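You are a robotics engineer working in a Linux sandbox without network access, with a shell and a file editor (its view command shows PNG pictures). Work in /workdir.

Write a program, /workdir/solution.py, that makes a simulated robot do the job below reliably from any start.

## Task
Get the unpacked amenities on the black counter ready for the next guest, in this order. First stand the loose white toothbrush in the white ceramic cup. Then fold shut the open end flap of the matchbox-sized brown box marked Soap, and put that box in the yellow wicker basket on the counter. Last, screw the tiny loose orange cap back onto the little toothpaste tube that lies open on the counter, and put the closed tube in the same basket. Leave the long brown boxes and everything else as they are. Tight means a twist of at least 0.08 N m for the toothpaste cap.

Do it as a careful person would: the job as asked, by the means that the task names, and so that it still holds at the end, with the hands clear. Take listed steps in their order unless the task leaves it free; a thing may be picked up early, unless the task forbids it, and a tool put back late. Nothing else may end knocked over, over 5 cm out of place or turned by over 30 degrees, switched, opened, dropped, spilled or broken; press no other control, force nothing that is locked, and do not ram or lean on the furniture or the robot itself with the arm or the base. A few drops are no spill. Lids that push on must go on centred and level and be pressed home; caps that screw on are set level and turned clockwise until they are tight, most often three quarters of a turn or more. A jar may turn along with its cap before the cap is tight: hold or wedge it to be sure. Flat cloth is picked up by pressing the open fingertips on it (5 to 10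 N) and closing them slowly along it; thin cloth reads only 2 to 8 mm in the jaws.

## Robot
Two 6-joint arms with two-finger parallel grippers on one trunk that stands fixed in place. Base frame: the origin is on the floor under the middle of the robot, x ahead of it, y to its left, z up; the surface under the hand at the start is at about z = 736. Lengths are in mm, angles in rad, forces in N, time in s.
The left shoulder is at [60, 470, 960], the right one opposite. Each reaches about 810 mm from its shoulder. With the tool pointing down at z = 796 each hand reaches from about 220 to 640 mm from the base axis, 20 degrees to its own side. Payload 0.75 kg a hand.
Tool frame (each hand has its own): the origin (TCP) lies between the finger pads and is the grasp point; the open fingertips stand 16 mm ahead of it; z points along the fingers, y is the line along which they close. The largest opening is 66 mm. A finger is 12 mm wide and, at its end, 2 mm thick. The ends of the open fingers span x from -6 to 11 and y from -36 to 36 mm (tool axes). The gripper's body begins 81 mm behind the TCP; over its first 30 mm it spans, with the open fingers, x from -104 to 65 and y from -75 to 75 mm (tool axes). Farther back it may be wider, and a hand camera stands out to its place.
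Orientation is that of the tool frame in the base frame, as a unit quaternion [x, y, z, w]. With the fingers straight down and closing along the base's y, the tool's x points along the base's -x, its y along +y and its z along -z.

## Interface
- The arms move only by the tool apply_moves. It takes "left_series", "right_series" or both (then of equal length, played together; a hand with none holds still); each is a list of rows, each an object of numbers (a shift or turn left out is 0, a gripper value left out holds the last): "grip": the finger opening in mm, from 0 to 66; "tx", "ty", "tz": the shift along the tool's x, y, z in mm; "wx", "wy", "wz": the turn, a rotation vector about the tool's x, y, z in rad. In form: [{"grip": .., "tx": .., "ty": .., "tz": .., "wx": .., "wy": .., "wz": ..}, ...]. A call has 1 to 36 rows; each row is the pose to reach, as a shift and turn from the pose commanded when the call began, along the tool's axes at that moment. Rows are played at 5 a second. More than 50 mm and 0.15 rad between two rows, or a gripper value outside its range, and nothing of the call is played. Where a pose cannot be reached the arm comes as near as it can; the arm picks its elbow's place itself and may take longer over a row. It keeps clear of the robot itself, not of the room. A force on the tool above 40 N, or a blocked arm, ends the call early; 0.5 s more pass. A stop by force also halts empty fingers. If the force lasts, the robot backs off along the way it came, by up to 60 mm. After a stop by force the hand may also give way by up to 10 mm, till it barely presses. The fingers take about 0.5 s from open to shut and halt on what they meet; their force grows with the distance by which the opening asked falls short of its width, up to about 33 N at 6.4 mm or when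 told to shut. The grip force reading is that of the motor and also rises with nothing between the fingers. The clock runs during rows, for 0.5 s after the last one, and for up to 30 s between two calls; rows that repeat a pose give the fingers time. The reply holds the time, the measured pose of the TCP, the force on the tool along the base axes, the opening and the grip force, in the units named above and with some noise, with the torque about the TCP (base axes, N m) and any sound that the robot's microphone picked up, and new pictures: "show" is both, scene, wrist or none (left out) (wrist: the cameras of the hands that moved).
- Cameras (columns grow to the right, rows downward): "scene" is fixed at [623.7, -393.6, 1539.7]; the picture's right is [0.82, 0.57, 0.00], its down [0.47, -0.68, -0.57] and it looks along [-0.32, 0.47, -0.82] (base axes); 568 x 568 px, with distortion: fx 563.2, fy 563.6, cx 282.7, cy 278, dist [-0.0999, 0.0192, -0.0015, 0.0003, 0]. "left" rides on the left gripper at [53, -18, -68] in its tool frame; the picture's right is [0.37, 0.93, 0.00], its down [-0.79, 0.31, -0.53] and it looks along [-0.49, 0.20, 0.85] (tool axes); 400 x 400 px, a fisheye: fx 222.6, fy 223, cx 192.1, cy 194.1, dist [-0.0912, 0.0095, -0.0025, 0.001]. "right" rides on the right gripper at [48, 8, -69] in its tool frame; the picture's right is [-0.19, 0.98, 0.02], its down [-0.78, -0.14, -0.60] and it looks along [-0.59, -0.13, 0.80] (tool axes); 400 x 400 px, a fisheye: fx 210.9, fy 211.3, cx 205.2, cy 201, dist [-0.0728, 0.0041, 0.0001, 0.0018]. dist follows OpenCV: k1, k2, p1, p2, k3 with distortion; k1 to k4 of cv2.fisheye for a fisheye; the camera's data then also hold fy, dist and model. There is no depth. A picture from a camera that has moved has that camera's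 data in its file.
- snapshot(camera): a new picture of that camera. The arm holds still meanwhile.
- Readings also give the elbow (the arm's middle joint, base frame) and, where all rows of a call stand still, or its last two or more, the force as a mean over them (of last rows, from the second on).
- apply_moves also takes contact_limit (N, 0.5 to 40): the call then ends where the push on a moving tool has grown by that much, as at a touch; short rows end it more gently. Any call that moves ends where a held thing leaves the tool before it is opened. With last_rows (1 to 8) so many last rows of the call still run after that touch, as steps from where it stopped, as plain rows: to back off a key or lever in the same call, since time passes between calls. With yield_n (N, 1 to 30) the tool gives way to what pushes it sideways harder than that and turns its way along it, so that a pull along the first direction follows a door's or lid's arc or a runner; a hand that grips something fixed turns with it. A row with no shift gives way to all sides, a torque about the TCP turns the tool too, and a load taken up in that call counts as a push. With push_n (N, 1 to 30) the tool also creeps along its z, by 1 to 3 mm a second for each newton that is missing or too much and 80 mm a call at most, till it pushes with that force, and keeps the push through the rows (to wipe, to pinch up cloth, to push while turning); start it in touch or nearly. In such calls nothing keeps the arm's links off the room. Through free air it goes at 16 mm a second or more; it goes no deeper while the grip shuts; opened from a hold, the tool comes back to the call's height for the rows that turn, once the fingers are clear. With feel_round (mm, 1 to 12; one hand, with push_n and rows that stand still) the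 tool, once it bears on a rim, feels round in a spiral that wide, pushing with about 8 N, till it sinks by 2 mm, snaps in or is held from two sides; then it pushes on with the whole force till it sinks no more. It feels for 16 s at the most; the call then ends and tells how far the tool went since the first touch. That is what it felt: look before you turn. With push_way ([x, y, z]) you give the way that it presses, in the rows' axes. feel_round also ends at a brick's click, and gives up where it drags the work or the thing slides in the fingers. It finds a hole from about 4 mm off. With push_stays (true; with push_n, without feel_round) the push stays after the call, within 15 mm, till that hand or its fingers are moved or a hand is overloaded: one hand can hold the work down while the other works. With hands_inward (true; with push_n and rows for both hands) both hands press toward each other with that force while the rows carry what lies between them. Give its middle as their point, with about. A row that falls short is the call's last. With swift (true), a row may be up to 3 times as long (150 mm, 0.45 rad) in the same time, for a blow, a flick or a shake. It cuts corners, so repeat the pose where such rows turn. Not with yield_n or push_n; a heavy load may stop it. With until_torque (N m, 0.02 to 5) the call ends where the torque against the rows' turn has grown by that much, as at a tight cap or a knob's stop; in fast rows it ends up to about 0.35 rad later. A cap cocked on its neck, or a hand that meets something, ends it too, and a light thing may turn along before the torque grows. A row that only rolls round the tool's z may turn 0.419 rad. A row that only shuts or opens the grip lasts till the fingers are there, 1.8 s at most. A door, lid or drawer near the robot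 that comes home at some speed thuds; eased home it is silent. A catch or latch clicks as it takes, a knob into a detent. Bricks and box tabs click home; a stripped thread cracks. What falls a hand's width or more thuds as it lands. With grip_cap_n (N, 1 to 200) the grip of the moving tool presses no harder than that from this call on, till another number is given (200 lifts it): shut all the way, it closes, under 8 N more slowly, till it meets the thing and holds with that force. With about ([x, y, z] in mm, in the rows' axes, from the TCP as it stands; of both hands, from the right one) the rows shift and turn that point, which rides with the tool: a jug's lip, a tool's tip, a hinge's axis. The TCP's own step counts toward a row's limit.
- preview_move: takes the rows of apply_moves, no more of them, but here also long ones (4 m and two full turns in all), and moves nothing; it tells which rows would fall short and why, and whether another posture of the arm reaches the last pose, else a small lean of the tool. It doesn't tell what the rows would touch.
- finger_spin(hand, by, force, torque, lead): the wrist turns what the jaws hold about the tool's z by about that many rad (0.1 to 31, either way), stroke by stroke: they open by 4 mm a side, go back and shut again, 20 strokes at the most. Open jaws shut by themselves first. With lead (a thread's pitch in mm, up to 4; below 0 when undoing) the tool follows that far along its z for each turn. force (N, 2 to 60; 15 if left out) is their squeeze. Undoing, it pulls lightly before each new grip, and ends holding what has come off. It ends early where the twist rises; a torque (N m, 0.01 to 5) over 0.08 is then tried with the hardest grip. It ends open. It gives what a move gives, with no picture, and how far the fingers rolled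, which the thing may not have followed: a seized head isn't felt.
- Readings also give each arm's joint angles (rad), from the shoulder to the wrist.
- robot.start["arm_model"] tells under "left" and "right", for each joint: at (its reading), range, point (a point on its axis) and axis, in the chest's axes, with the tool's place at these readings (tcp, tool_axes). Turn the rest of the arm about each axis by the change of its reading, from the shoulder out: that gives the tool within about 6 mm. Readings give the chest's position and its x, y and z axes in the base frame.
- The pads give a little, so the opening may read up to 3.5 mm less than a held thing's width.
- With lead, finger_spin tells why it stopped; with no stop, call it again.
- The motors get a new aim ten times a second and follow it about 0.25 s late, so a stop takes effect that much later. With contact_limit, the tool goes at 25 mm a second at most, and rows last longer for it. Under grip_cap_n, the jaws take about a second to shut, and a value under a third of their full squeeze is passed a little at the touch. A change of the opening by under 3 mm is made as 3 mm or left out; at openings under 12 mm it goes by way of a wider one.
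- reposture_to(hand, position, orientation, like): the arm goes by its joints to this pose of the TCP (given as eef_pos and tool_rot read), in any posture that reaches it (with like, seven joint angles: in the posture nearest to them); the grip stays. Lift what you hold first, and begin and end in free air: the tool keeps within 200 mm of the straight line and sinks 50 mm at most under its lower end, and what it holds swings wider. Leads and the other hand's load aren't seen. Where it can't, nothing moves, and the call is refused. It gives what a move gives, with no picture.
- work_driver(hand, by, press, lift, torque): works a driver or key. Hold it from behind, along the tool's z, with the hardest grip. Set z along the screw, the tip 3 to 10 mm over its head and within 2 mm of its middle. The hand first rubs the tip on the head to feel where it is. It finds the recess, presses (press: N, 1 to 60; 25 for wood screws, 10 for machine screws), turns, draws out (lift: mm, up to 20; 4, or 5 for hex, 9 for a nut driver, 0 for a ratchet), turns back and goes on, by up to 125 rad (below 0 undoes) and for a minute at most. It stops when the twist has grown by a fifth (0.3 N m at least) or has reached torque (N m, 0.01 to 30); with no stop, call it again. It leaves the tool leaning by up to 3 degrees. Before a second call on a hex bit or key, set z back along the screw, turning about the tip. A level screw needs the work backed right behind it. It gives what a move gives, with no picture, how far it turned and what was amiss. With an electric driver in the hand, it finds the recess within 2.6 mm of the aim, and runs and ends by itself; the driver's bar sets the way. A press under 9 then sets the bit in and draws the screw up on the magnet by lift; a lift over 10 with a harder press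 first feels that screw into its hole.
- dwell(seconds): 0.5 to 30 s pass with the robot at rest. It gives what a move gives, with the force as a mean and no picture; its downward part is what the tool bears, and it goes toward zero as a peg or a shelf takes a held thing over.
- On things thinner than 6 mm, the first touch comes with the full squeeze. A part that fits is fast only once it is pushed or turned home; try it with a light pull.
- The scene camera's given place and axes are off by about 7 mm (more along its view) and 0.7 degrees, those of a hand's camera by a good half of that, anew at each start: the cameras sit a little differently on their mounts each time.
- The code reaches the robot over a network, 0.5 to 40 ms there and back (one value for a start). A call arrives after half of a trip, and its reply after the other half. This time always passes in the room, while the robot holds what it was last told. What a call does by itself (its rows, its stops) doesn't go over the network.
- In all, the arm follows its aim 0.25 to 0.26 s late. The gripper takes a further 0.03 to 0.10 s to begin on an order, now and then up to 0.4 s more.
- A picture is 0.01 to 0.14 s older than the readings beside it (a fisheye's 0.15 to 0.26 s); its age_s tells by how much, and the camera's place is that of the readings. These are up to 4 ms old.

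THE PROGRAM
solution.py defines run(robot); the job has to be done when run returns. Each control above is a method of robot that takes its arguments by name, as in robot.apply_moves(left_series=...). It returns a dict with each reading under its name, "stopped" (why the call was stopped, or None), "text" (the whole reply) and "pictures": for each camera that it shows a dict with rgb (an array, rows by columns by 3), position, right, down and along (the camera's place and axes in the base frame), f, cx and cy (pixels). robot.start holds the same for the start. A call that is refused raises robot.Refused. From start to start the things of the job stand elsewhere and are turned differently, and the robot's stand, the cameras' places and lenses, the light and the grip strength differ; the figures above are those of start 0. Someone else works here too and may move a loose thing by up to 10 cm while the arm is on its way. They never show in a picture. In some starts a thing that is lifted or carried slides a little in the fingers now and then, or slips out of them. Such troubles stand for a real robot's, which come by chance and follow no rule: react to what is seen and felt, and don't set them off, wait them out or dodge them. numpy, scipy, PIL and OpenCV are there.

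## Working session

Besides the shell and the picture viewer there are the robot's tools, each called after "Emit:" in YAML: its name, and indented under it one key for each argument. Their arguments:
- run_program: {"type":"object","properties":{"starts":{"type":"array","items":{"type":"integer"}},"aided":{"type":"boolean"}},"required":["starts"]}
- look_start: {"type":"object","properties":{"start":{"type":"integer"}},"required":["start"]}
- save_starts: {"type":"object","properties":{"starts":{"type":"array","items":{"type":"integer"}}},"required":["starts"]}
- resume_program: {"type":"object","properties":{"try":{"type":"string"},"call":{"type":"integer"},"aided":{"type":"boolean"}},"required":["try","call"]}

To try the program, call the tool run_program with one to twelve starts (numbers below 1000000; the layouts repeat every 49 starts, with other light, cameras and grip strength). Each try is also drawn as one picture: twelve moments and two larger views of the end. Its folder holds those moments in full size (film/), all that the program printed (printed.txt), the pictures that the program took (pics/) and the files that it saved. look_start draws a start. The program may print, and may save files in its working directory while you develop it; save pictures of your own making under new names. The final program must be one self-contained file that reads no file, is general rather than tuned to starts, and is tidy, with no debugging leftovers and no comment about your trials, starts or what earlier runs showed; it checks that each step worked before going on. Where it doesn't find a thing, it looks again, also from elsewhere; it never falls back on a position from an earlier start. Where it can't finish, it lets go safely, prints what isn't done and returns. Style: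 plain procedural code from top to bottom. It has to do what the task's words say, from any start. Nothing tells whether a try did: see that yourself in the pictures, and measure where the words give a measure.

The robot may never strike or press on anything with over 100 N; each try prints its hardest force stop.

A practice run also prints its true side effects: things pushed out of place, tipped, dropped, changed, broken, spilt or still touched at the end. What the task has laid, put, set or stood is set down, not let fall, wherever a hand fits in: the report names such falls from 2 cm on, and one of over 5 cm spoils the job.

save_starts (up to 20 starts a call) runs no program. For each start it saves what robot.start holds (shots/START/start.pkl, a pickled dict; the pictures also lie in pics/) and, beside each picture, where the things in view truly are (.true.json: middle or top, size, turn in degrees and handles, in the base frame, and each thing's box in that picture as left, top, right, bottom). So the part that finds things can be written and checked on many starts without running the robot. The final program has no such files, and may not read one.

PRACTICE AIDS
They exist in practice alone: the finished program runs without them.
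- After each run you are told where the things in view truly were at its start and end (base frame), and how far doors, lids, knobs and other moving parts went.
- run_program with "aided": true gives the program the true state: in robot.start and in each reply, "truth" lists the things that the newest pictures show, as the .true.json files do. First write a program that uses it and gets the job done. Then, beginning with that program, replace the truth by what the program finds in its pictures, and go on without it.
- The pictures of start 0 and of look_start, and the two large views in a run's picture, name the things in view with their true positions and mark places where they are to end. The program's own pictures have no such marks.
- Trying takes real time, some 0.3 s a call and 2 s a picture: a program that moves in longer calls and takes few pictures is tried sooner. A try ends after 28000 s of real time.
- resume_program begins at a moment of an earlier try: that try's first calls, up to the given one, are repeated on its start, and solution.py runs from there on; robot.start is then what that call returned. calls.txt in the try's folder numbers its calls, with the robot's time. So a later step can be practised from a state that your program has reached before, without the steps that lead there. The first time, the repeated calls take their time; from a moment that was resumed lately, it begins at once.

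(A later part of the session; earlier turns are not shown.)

```bash
cd /workdir && ls && wc -l parts/*.py
```

```text
__pycache__
build.sh
dev
exp
parts
pics
runs
shots
solution.py
start0
  163 parts/10_geometry.py
   98 parts/20_camera.py
  121 parts/30_calib.py
  122 parts/40_motion.py
   75 parts/45_outline.py
  284 parts/50_vision.py
  185 parts/60_plan.py
  281 parts/70_handle.py
  247 parts/80_screw.py
  116 parts/85_job.py
 1692 total
```

```bash
cd /workdir && cat parts/85_job.py && cat exp/full.py && cat dev/hook.py && cat build.sh
```

```text
# ------------------------------------------------------------------ the job

def begin(robot):
    start = robot.start
    W.clear()
    W.update(robot=robot, counter=736.0, heard="", scale=1.0, pose={}, hold={}, held=dict.fromkeys(HANDS), clutter=0.0,
             between=np.zeros(3), depth=0.0, folded=False, shut=False, capped=False, on_edge=False, tipped=0, lifted=set(),
             arm={hand: read_arm(start, hand) for hand in HANDS},
             aim={hand: read_pose(start, hand) for hand in HANDS},
             sag={hand: np.array([0, -6.5, 1.2, 0, -1.5, 0]) / 1000 for hand in HANDS},
             errors={"left": 0 * ARM_SPREAD, "right": 0 * ARM_SPREAD, "scene": 0 * SCENE_SPREAD})
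    note(start)


def get_bearings():
    views = [make_view(W["robot"].start, camera) for camera in ("scene", *HANDS)] + tour(TOUR)
    survey = tour(SURVEYS[0])
    print("calibration", calibrate(views + survey), len(W["views"]))
    for name in BODY:
        find(name, survey)
    map_counter(W["views"])


def confirm_brush():
    look_until(stands_in_cup, "the brush standing in the cup")
    del W["pose"]["brush"]


def stand_brush():
    """Stands the brush in the cup, unless it has got there in an attempt that broke off."""
    if "brush" not in W["lifted"] or not attempt(confirm_brush):
        need("cup", "brush")
        stow("brush", in_cup, "cup")
        confirm_brush()


def shut_box():
    if not W["shut"]:
        need("basket", "box")
        fold_flap()
        latch_flap()


def fill_basket(name):
    """Sets a thing down in the basket, also one that has fallen in, as long as a hand can get at it."""
    if not holder(name):
        need("basket", name)
    if holder(name) or plan_grasp(name)[1]:
        stow(name, in_basket, "basket")
    look_until(lambda views: lies_in_basket(name, views), "the %s in the basket" % name)


def close_tube():
    if not W["capped"]:
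        ready_cap()
        park()
    need("tube")
    take_tube()
    travel({"left": shifted(meeting_place() @ inverse(W["hold"]["left"]), EY * 140)})
    if W["capped"]:
        W["hold"]["right"] = CAP_HOLD
        bring_together()
        let_go_of_cap()
    else:
        take("cap", plan_cap_grasp)
        bring_together()
        seat_cap()
        W["capped"] = True
        del W["pose"]["cap"]
    screw_tight()
    slide("right", facing(neck(), 60))
    park(["right"])


def withdraw(hand):
    """Takes a hand back and up from whatever it was at."""
    name = W["held"][hand]
    if not holds_it(hand) or name == "cap" and W["capped"]:
        if name in W["pose"]:
            W["pose"][name] = resting(name, *tool(hand)[:2, 3], 0)
        W["held"][hand] = None
        set_grip(hand, min(66, opening(hand) + 16))
    if tool(hand)[2, 3] < W["counter"] + 220:
        back = tool(hand) @ frame(-25 * EZ)
        slide(hand, back, shifted(back, EZ * 50), free=False)


def lay_aside(hand):
    if W["held"][hand]:
        take_stock(glance())
        put(W["held"][hand], on_counter)
        park([hand])


def attempt(action, *arguments):
    """Tells whether an action went through."""
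    try:
        action(*arguments)
    except (Trouble, W["robot"].Refused) as trouble:
        say("Trouble:", trouble)
        return False
    return True


def clear_hands():
    """After a mishap, lays what the hands still hold on the counter and takes them out of the way."""
    for action in (withdraw, lambda hand: park([hand]), lay_aside):
        for hand in ("right", "left"):
            attempt(action, hand)


STEPS = (("finding the things", get_bearings), ("standing the toothbrush in the cup", stand_brush),
         ("shutting the soap box", shut_box), ("putting the soap box in the basket", fill_basket, "box"),
         ("screwing the cap on the tube", close_tube), ("putting the tube in the basket", fill_basket, "tube"))


def run(robot):
    first = 0
    if robot.start['time_s'] > 0:
        resume(robot, '*/W_s?.pkl'); first = W['step'] + 1
    else:
        begin(robot)
    for number, (_, *step) in enumerate(STEPS):
        if not first <= number <= LAST: continue
        for _ in range(TRIES):
            if attempt(*step):
                break
            clear_hands()
        else:
            print("Not done:", "; ".join(words for words, *_ in STEPS[number:]))
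            return
        W['step'] = number; keep('s%d' % number)
    say('DONE')
LAST, TRIES = 5, 4
# ---- development only
import pickle, time, traceback
np.set_printoptions(suppress=True, linewidth=200, precision=2)
LOG = []
class Spy:
    def __init__(s, robot):
        s.r = robot; s.start = robot.start; s.Refused = robot.Refused; s.n = 0
        LOG.append(('start', {}, robot.start))
    def __getattr__(s, name):
        def call(**kw):
            r = getattr(s.r, name)(**kw); s.n += 1
            LOG.append((name, kw, r))
            extra = {k: v for k, v in r.items() if not k.startswith(('left_', 'right_', 'chest')) and k not in ('text', 'time_s', 'truth', 'pictures', 'stops so far') and 'joints allow' not in k and v}
            if extra: print('  [%d]' % s.n, str(extra)[:75])
            return r
        return call
def say(*a):
    print('[%d t=%.0f]' % (W['robot'].n, W['reply'].get('time_s', -1)), *a)
def state(h):
    r = W['reply']
    return '%s p=%s F=%s T=%s op=%s/%s' % (h, tool(h)[:3, 3] - EZ * W['counter'], r[h + '_wrist_force'], r[h + '_wrist_torque'], r[h + '_opening'], r[h + '_grasp_force'])
def truth(name, r=None):
    for t in (r or W['reply']).get('truth', []):
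        if t['name'] == name and 'centre' in t and ('flap' not in name or t['centre'][0] < 640 or t['now'] > 1): return t
def keep(name):
    pickle.dump({k: v for k, v in W.items() if k != 'robot'}, open('W_%s.pkl' % name, 'wb'))
    say('KEEP', name)
def restore(robot, path):
    W.clear(); W['on_edge'] = False; W['tipped'] = 0; W.update(pickle.load(open(path, 'rb'))); W['robot'] = robot; note(robot.start)
_run = run
def run(robot):
    try:
        _run(Spy(robot))
    except Exception:
        print(traceback.format_exc())
    finally:
        pickle.dump(LOG, open('log.pkl', 'wb'))
        keep('end')
        print('\n' * 2600)
def tc():
    a, b = truth('toothpaste tube'), truth('toothpaste cap')
    if a and b: return 'tube %s %s/%s cap %s %s/%s d=%.1f' % (a['centre'], a['yaw'], a['tilt'], b['centre'], b['yaw'], b['tilt'], length(np.subtract(a['centre'], b['centre'])))
def rep(k):
    r = W['reply']; n = neck()[:3, 2]
    a, b = truth('toothpaste tube'), truth('toothpaste cap')
    say(k, cap_on_neck().round(1), 'q%.1f' % angles('right')[5], 'F%.0f' % (n @ r['right_wrist_force']), r['right_opening'], *['d=%.1f %d/%d' % (length(np.subtract(a['centre'], b['centre'])) - a['size'][2] / 2 - b['size'][2] / 2, a['tilt'], b['tilt'])] if a and b and r['pictures'] else [])
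def resume(robot, pattern):
    import glob
    for f in sorted(glob.glob('/workdir/runs/' + pattern)):
        r = pickle.load(open(f, 'rb'))['reply']
        if abs(r['time_s'] - robot.start['time_s']) < 0.2 and length(np.subtract(r['right_eef_pos'], robot.start['right_eef_pos'])) < 1.5:
            return restore(robot, f)
    raise Exception('no state')
def resume_at(robot, run, name):
    restore(robot, '/workdir/runs/%s/W_%s.pkl' % (run, name))
    L = pickle.load(open('/workdir/runs/%s/log.pkl' % run, 'rb'))
    A = {h: read_pose(L[0][2], h) for h in HANDS}
    for n, k, r in L:
        if r['time_s'] > robot.start['time_s'] + 0.2: break
        for h in HANDS:
            if h + '_series' in k:
                v = [k[h + '_series'][-1].get(a, 0) for a in ROW_KEYS]; A[h] = read_pose(r, h) if r['stopped'] else A[h] @ frame(v[:3], turn(v[3:]))
    W['aim'] = A
#!/bin/bash
# usage: build.sh experiment.py  -> dev build of solution.py
cd /workdir; cat parts/[1-8]*.py "$@" dev/hook.py > solution.py; python3 -m py_compile solution.py
```

```bash
cd /workdir && cat parts/10_geometry.py parts/20_camera.py parts/30_calib.py parts/40_motion.py
```

```text
import itertools

import cv2
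import numpy as np
from scipy.optimize import least_squares
from scipy.spatial.transform import Rotation

HANDS = ("left", "right")
OTHER = {"left": "right", "right": "left"}
SIDE = {"left": 1.0, "right": -1.0}
JOINTS = [0, 1, 3, 4, 5, 6]
EX, EY, EZ = np.eye(3)
TIP = 16.0

W = {}


class Trouble(Exception):
    """A step did not work out."""


# ---------------------------------------------------------------- geometry

def unit(v):
    v = np.asarray(v, float)
    return v / (np.linalg.norm(v, axis=-1, keepdims=True) + 1e-12)


def length(v):
    return float(np.linalg.norm(v))


def turn(vector):
    return cv2.Rodrigues(np.array(vector, float))[0]


def turn_of(matrix):
    return Rotation.from_matrix(matrix).as_rotvec()


def heading(angle):
    return np.array([np.cos(angle), np.sin(angle), 0.0])


def frame(position=(0, 0, 0), axes=np.eye(3)):
    pose = np.eye(4)
    pose[:3, :3], pose[:3, 3] = axes, position
    return pose


def inverse(pose):
    return frame(-pose[:3, :3].T @ pose[:3, 3], pose[:3, :3].T)


def placed(pose, points):
    return np.asarray(points, float) @ pose[:3, :3].T + pose[:3, 3]


def shifted(pose, shift):
    return frame(pose[:3, 3] + shift, pose[:3, :3])


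def nudged(pose, change):
    """The pose shifted by change[:3] and turned in place by change[3:] degrees."""
    return frame(pose[:3, 3] + change[:3], turn(np.radians(change[3:6])) @ pose[:3, :3])


def apart(a, b):
    """How far two poses are from each other, with a turn counted at 40 mm from its axis."""
    return length(a[:3, 3] - b[:3, 3]) + 40 * length(turn_of(a[:3, :3].T @ b[:3, :3]))


def pointing_down(yaw, pitch=0.0, lean=0.0):
    """Tool axes with -x along the heading yaw and the fingers swung toward it by pitch."""
    return turn(EZ * yaw) @ turn(EX * lean) @ turn(-EY * pitch) @ np.diag([-1.0, 1.0, -1.0])


# -------------------------------------------------------------- kinematics

def chain(arm, angles):
    pose = np.eye(4)
    for axis, point, angle in zip(arm["axes"], arm["points"], angles):
        spin = turn(axis * angle)
        pose = pose @ frame(point - spin @ point, spin)
    return pose


def read_arm(start, hand):
    """The arm's joint axes and tool pose with all joints at zero."""
    model = start["arm_model"][hand]
    chest = EZ * start["chest position"][2]
    given = {"axes": unit(np.array(model["axis"])[JOINTS]), "points": np.array(model["point"])[JOINTS] + chest}
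    back = -np.array(model["at"])[JOINTS]
    links = [chain(given, back[:k]) for k in range(7)]
    tool = frame(model["tcp"] + chest, turn(turn_of(np.array(model["tool_axes"]).T)))
    return {"axes": np.array([links[k][:3, :3] @ given["axes"][k] for k in range(6)]),
            "points": np.array([placed(links[k], given["points"][k]) for k in range(6)]),
            "tool": links[6] @ tool, "range": np.array(model["range"])[JOINTS]}


def forward(hand, angles):
    return chain(W["arm"][hand], angles) @ W["arm"][hand]["tool"]


def angle_about(axis, a, b):
    return np.arctan2(axis @ np.cross(a, b), a @ b - (axis @ a) * (axis @ b))


def backward(hand, pose):
    """Joint angles for a pose as the motors read it (elbow up, wrist bent down), or None."""
    arm = W["arm"][hand]
    axes, (_, shoulder, elbow, _, wrist, _) = arm["axes"], arm["points"]
    aim = pose
    for _ in range(2):
        whole = aim @ inverse(arm["tool"])
        reach = placed(whole, wrist) - shoulder
        upper, fore = elbow - shoulder, wrist - elbow
        bend = (reach @ reach - upper @ upper - fore @ fore) / (2 * length(upper) * length(fore))
        if abs(bend) >= 1:
            return None
        q = np.zeros(6)
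        q[0] = angle_about(axes[0], np.cross(axes[1], EZ), reach)
        q[2] = np.arccos(bend) - angle_about(axes[2], upper, fore)
        q[1] = angle_about(axes[1], upper + turn(axes[2] * q[2]) @ fore, turn(-axes[0] * q[0]) @ reach)
        basis = np.column_stack([axes[3], axes[4], np.cross(axes[3], axes[4])])
        rest = basis.T @ chain(arm, q[:3])[:3, :3].T @ whole[:3, :3] @ basis
        q[3] = np.arctan2(rest[1, 0], -rest[2, 0])
        q[4] = np.arccos(np.clip(rest[0, 0], -1, 1))
        q[5] = np.arctan2(rest[0, 1], rest[0, 2]) * np.sign(axes[3] @ axes[5])
        aim = pose @ inverse(forward(hand, q)) @ aim
    return q


def true_pose(hand, angles, errors=None):
    """Where the tool really is at these joint readings, by the calibrated errors."""
    errors = W["errors"][hand] if errors is None else errors
    return stand(hand, errors) @ forward(hand, angles + np.radians(errors[:6]))


def stand(hand, errors):
    shoulder = frame(W["arm"][hand]["points"][1])
    return nudged(shoulder, errors[12:18]) @ inverse(shoulder)


def angles_for(hand, pose):
    """The joint readings at which the tool really has this pose, or None."""
    errors = W["errors"][hand]
    q = backward(hand, inverse(stand(hand, errors)) @ pose)
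    return None if q is None else q - np.radians(errors[:6])


def read_pose(reply, hand):
    return frame(reply[hand + "_eef_pos"], Rotation.from_quat(reply[hand + "_tool_rot"]).as_matrix())


def read_angles(reply, hand):
    """The joint readings, refined by the finer reading of the tool's position."""
    q = np.array(reply[hand + "_joint angles"])[JOINTS]
    position = forward(hand, q)[:3, 3]
    slopes = np.array([(forward(hand, q + step)[:3, 3] - position) * 1e4 for step in np.eye(6) * 1e-4]).T
    return q + np.linalg.pinv(slopes) @ (reply[hand + "_eef_pos"] - position)


# ----------------------------------------------------------------- cameras

def blur(image, sigma):
    return cv2.GaussianBlur(image, (0, 0), sigma)


def lens(picture, points):
    """Pixels of points that are given in the camera's axes."""
    k = picture["dist"]
    x, y, z = points[..., 0], points[..., 1], points[..., 2]
    if picture["model"] == "fisheye":
        across = np.hypot(x, y) + 1e-9
        angle = np.arctan2(across, z)
        a2 = np.minimum(angle * angle, 2.0)
        scale = angle * (1 + a2 * (k[0] + a2 * (k[1] + a2 * (k[2] + a2 * k[3])))) / across
        u, v = x * scale, y * scale
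    else:
        x, y = x / np.maximum(z, 1e-3), y / np.maximum(z, 1e-3)
        r2 = np.minimum(x * x + y * y, 1.0)
        scale = 1 + r2 * (k[0] + r2 * (k[1] + r2 * k[4]))
        u = x * scale + 2 * k[2] * x * y + k[3] * (r2 + 2 * x * x)
        v = y * scale + k[2] * (r2 + 2 * y * y) + 2 * k[3] * x * y
    return np.stack([u * picture["f"] + picture["cx"], v * picture["fy"] + picture["cy"]], -1)


def pixels(view, points):
    return lens(view["picture"], placed(inverse(view["pose"]), points))


def sample(image, at):
    at = np.asarray(at, np.float32)
    return cv2.remap(image, at[..., 0], at[..., 1], cv2.INTER_LINEAR)


def on_level(pose, rays, height):
    """Where rays in a camera's axes meet a level plane."""
    ways = rays @ pose[:3, :3].T
    return pose[:3, 3] + ways * ((height - pose[2, 3]) / ways[..., 2:])


def finger_hulls(opening):
    sections = (((-8, 14), (-5, 8), 20), ((-22, 24), (-5, 40), -38), ((-22, 28), (-5, 40), -70))
    return [np.array([(x, side * (opening / 2 + y), z) for xs, ys, z in sections for x in xs for y in ys])
            for side in (-1, 1)]


def block(xs, ys, zs):
    return np.array(list(itertools.product(xs, ys, zs)), float)


def arm_hulls(reply, hand):
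    """Convex pieces that cover an arm and its hand."""
    pose = true_pose(hand, read_angles(reply, hand))
    hulls = finger_hulls(reply[hand + "_opening"])
    hulls += [block((-35, 35), (-78, 78), (-75, -125)), block((-110, 72), (-35, 35), (-55, -140))]
    joints = [W["arm"][hand]["points"][1], reply[hand + "_elbow"], placed(pose, -200 * EZ), placed(pose, -120 * EZ)]
    cube = block(*[(-42, 42)] * 3)
    return [placed(pose, hull) for hull in hulls] + [np.vstack([cube + a, cube + b]) for a, b in zip(joints, joints[1:])]


def blank_out(view, mask, hull):
    ahead = placed(inverse(view["pose"]), hull)
    ahead = ahead[ahead[:, 2] > 0]
    if len(ahead) > 2:
        cv2.fillConvexPoly(mask, cv2.convexHull(lens(view["picture"], ahead).astype(np.int32)), 0)


def camera_pose(view, errors=None):
    errors = W["errors"][view["camera"]] if errors is None else errors
    if view["camera"] == "scene":
        return nudged(view["given"], errors)
    return true_pose(view["camera"], view["angles"], errors) @ nudged(view["mount"], errors[6:12])


def make_view(reply, camera):
    """A picture with its camera's pose and a mask of the pixels that the robot does not hide."""
    picture = reply["pictures"][camera]
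    axes = np.array([picture["right"], picture["down"], picture["along"]]).T
    view = {"camera": camera, "picture": picture, "given": frame(picture["position"], turn(turn_of(axes)))}
    free = np.ones(picture["rgb"].shape[:2], np.uint8)
    if camera in HANDS:
        view["angles"] = read_angles(reply, camera)
        view["mount"] = inverse(forward(camera, view["angles"])) @ view["given"]
        radius = lens(picture, np.array([0.82, 0.0, 0.57]))[0] - picture["cx"]
        free = cv2.circle(0 * free, (int(picture["cx"]), int(picture["cy"])), int(radius), 1, -1)
    view["pose"] = camera_pose(view)
    view["hands"] = {hand: (true_pose(hand, read_angles(reply, hand)), reply[hand + "_opening"]) for hand in HANDS}
    hulls = {hand: arm_hulls(reply, hand) for hand in HANDS}
    view["framed"] = np.pad(free[2:-2, 2:-2], 2)
    view["clear"] = view["framed"].copy()
    for hull in [hull for hand in HANDS if hand != camera for hull in hulls[hand][2:]]:
        blank_out(view, view["clear"], hull)
    view["free"] = view["clear"].copy()
    for hull in hulls["left"][:2] + hulls["right"][:2]:
        blank_out(view, view["free"], hull)
    return view


# ------------------------------- calibration on the counter's marble pattern

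CELL = 1.5
GRID = np.stack(np.meshgrid(np.arange(180, 740, CELL), np.arange(-460, 460, CELL), indexing="ij"), -1)
ARM_SPREAD = np.array([1.5, 0.5, 0.5, 3, 3, 3, 4, 4, 5, 0.4, 0.4, 0.4, 1.5, 1.5, 1.5, 0.2, 0.2, 0.01])
SCENE_SPREAD = np.array([8, 8, 8, 0.6, 0.6, 0.6])


def pattern(view):
    """The bare counter's pattern as seen from straight above, and how well each cell is seen."""
    ground = np.dstack([GRID, np.full(GRID.shape[:2], W["counter"])])
    at = pixels(view, ground)
    colour = sample(view["picture"]["rgb"].astype(np.float32), at)
    away = np.linalg.norm(ground - view["pose"][:3, 3], axis=2)
    above = view["pose"][2, 3] - W["counter"]
    coarse = away * away / above / view["picture"]["f"]
    bare = (sample(view["free"], at) > 0) & (coarse < 5) & (above > 0.3 * away)
    if bare.sum() < 100:
        return np.zeros(bare.shape, np.float32), np.zeros(bare.shape, np.float32)
    grey, soft = colour.mean(2), blur(colour, 1.0)
    tint = np.log((soft[..., 0] + 10) / (soft[..., 2] + 10))
    things = (grey > 2.6 * np.median(grey[bare]) + 10) | (np.abs(tint - np.median(tint[bare])) > 0.16)
    bare = (bare & (cv2.dilate(things.astype(np.uint8), np.ones((7, 7))) == 0)).astype(np.float32)

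    def mean(values, sigma):
        return blur(values * bare, sigma) / (blur(bare, sigma) + 1e-3)

    shade = np.log(grey + 8)
    spots = mean(shade, 1.1) - mean(shade, 5)
    return spots * bare / (np.sqrt(mean(spots * spots, 6)) + 0.004), (bare / (1 + coarse ** 2)).astype(np.float32)


def mosaic(views):
    patterns = [pattern(view) for view in views]
    weight = sum(seen for _, seen in patterns)
    return sum(spots * seen for spots, seen in patterns) / (weight + 1e-6), weight


def match_patches(view, chart, reach):
    """Finds patches of the chart in the view: their cell numbers and their rays in the camera's axes."""
    half = 16
    spots, seen = pattern(view)
    spots = np.pad(spots, reach)
    full = [cv2.blur((weight > 0.01).astype(np.float32), (2 * half + 1,) * 2) > 0.7 for weight in (seen, chart[1])]
    cells, places = [], []
    for i, j in itertools.product(*(range(half, n - half, half) for n in seen.shape)):
        if not (full[0][i, j] and full[1][i, j]):
            continue
        score = cv2.matchTemplate(spots[i - half:i + half + 1 + 2 * reach, j - half:j + half + 1 + 2 * reach],
                                  chart[0][i - half:i + half + 1, j - half:j + half + 1], cv2.TM_CCORR_NORMED)
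        _, best, _, (b, a) = cv2.minMaxLoc(score)
        if best > 0.35 and 0 < min(a, b) and max(a, b) < 2 * reach:
            before, after = score[[a - 1, a], [b, b - 1]], score[[a + 1, a], [b, b + 1]]
            shift = np.array([a, b]) - reach + (after - before) / (2 * (2 * best - after - before) + 1e-9)
            cells.append(i * GRID.shape[1] + j)
            places.append([*(GRID[i, j] + shift * CELL), W["counter"]])
    return np.array(cells, int), placed(inverse(view["pose"]), np.reshape(places, (-1, 3)))


def register(view, chart, reaches):
    """Moves the view's pose until its pattern lies on the chart, and keeps the matches that agree."""
    first, change = view["pose"], np.zeros(6)
    view["cells"] = np.zeros(0, int)
    for reach in reaches:
        cells, rays = match_patches(view, chart, reach)
        goals = GRID.reshape(-1, 2)[cells]

        def misses(x):
            return on_level(nudged(first, x), rays, W["counter"])[:, :2] - goals

        agree = np.ones(len(cells), bool)
        if reach > 10 and len(cells) >= 10:
            agree = cv2.estimateAffine2D(misses(change) + goals, goals, ransacReprojThreshold=4, maxIters=5000)[1].ravel() > 0
        if agree.sum() < 10:
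            view["pose"] = first
            return False
        change = least_squares(lambda x: np.append(misses(x)[agree], x / [20, 20, 20, 5, 5, 5]), change,
                               loss="soft_l1", f_scale=0.7, max_nfev=15).x
        view["pose"] = nudged(first, change)
    agree = np.linalg.norm(misses(change), axis=1) < 1.8
    if agree.sum() < max(12, 0.5 * len(agree)):
        view["pose"] = first
        return False
    view["cells"], view["rays"] = cells[agree], rays[agree]
    return True


def adjust(views):
    """Fits joint offsets, camera mounts and the counter's height so that all views agree."""
    views = [view for view in views if len(view["cells"])]
    _, spot, count = np.unique(np.concatenate([view["cells"] for view in views]), return_inverse=True, return_counts=True)
    spread = np.concatenate([ARM_SPREAD, ARM_SPREAD, SCENE_SPREAD])

    def split(x):
        return dict(zip(("left", "right", "scene"), np.split(x[1:], [len(ARM_SPREAD), 2 * len(ARM_SPREAD)])))

    def misses(x):
        errors = split(x)
        hits = np.concatenate([on_level(camera_pose(view, errors[view["camera"]]), view["rays"], x[0]) for view in views])
        apart = [hits[:, k] - (np.bincount(spot, hits[:, k]) / count)[spot] for k in (0, 1)]
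        return np.concatenate([apart[0] / 3, apart[1] / 3, x[1:] / spread])

    guess = np.concatenate([[W["counter"]], W["errors"]["left"], W["errors"]["right"], W["errors"]["scene"]])
    fit = least_squares(misses, guess, x_scale=np.append(5, spread), max_nfev=12)
    W["counter"], W["errors"] = float(fit.x[0]), split(fit.x)
    return 3 * float(np.std(fit.fun[:-len(spread)]))


def calibrate(views):
    """Calibrates from the scene picture (the first view) and pictures of both hands."""
    known = views[:1]
    for reaches in ((36, 8, 4), (14, 4), (4,)):
        chart = mosaic(known)
        known = [view for view in views if register(view, chart, reaches)]
        scatter = adjust(known)
        for view in views:
            view["pose"] = camera_pose(view)
    W["views"], W["chart"] = known, mosaic(known)
    return scatter


# ------------------------------------------------------------------ motion

STICTION = np.array([2.2, 17.5, 6.0, 1.8, 3.6, 2.3]) / 1000
ROW_KEYS = ("tx", "ty", "tz", "wx", "wy", "wz")


def angles(hand):
    return W["angles"][hand]


def tool(hand):
    return true_pose(hand, angles(hand))


def opening(hand):
    return W["reply"][hand + "_opening"]


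def note(reply):
    W["reply"], W["angles"] = reply, {hand: read_angles(reply, hand) for hand in HANDS}
    W["heard"] += str(reply.get("heard", ""))
    return reply


def row_to(start, pose, grip):
    step = inverse(start) @ pose
    row = dict(zip(ROW_KEYS, map(float, [*step[:3, 3], *turn_of(step[:3, :3])])))
    if grip is not None:
        row["grip"] = float(grip)
    return row


def play(paths, grips=None, show="none", **options):
    """Sends the motors through lists of poses, one per hand, and returns the reason of a stop."""
    count = max(map(len, paths.values()))
    paths = {hand: list(path) + [path[-1]] * (count - len(path)) for hand, path in paths.items()}
    for first in range(0, count, 20):
        rows = {hand + "_series": [row_to(W["aim"][hand], pose, (grips or {}).get(hand)) for pose in path[first:first + 20]]
                for hand, path in paths.items()}
        reply = note(W["robot"].apply_moves(show=show if first + 20 >= count else "none", **rows, **options))
        if reply["stopped"]:
            W["aim"] = {hand: read_pose(reply, hand) for hand in HANDS}
            return reply["stopped"]
        W["aim"].update({hand: path[:first + 20][-1] for hand, path in paths.items()})
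    return None


def follow(routes, grips=None, rest=4, free=True, **options):
    """Leads the joints through lists of angles, ahead of them by as much as their friction holds back."""
    paths, before = {}, {hand: angles(hand) for hand in routes}
    ways = {}
    for hand, route in routes.items():
        way, last, paths[hand] = np.zeros(6), before[hand], []
        for q in route:
            way = np.clip(way + (q - last) / 0.0015, -1, 1)
            paths[hand].append(forward(hand, q + W["sag"][hand] + STICTION * way))
            last = q
        paths[hand] += paths[hand][-1:] * rest
        ways[hand] = way
    stop = play(paths, grips, **options)
    if free and not stop:
        for hand, route in routes.items():
            ahead = route[-1] + W["sag"][hand] + STICTION * ways[hand] - angles(hand)
            slid = (np.abs(angles(hand) - before[hand]) > 0.003) & (np.abs(ways[hand]) == 1)
            shown = np.where(slid, ahead - STICTION * ways[hand], np.clip(W["sag"][hand], ahead - STICTION, ahead + STICTION))
            W["sag"][hand] = np.clip(0.7 * W["sag"][hand] + 0.3 * shown, -0.03, 0.03)
    return stop


def small_steps(poses, step):
    return all(length(a[:3, 3] - b[:3, 3]) <= step and length(turn_of(a[:3, :3].T @ b[:3, :3])) <= 0.1
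               for a, b in zip(poses, poses[1:]))


def swing_route(hand, goal, step=28):
    """Angles on the way to a pose, joint by joint."""
    start, end = angles(hand), angles_for(hand, goal)
    if end is None:
        raise Trouble("a pose is out of the %s arm's reach" % hand)
    for count in itertools.count(1):
        route = np.linspace(start, end, count + 1)
        if small_steps([forward(hand, q) for q in route], step):
            return list(route[1:])


def line_route(hand, corners, step=12):
    """Angles on straight lines through poses."""
    route, start = [], tool(hand)
    for goal in corners:
        shift, spin = goal[:3, 3] - start[:3, 3], turn_of(goal[:3, :3] @ start[:3, :3].T)
        count = int(max(length(shift) / step, length(spin) / 0.09)) + 1
        route += [angles_for(hand, frame(start[:3, 3] + shift * k / count, turn(spin * k / count) @ start[:3, :3]))
                  for k in range(1, count + 1)]
        start = goal
    if any(q is None for q in route) or np.abs(np.diff([angles(hand)] + route, axis=0)).max() > 0.6:
        raise Trouble("a path is out of the %s arm's reach" % hand)
    return route


def check(stop):
    if stop:
        raise Trouble(stop)


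def slide(hand, *corners, step=12, grip=None, **options):
    check(follow({hand: line_route(hand, corners, step)}, {hand: grip}, **options))


def set_grip(hand, width, force=200):
    check(play({hand: [W["aim"][hand]] * 3}, {hand: width}, grip_cap_n=force))


def last_views():
    return [make_view(W["reply"], camera) for camera in ("scene", *HANDS) if camera in W["reply"]["pictures"]]


def glance(show="both"):
    """Pictures from where the cameras are."""
    check(play({hand: [W["aim"][hand]] for hand in HANDS}, show=show))
    return last_views()
```

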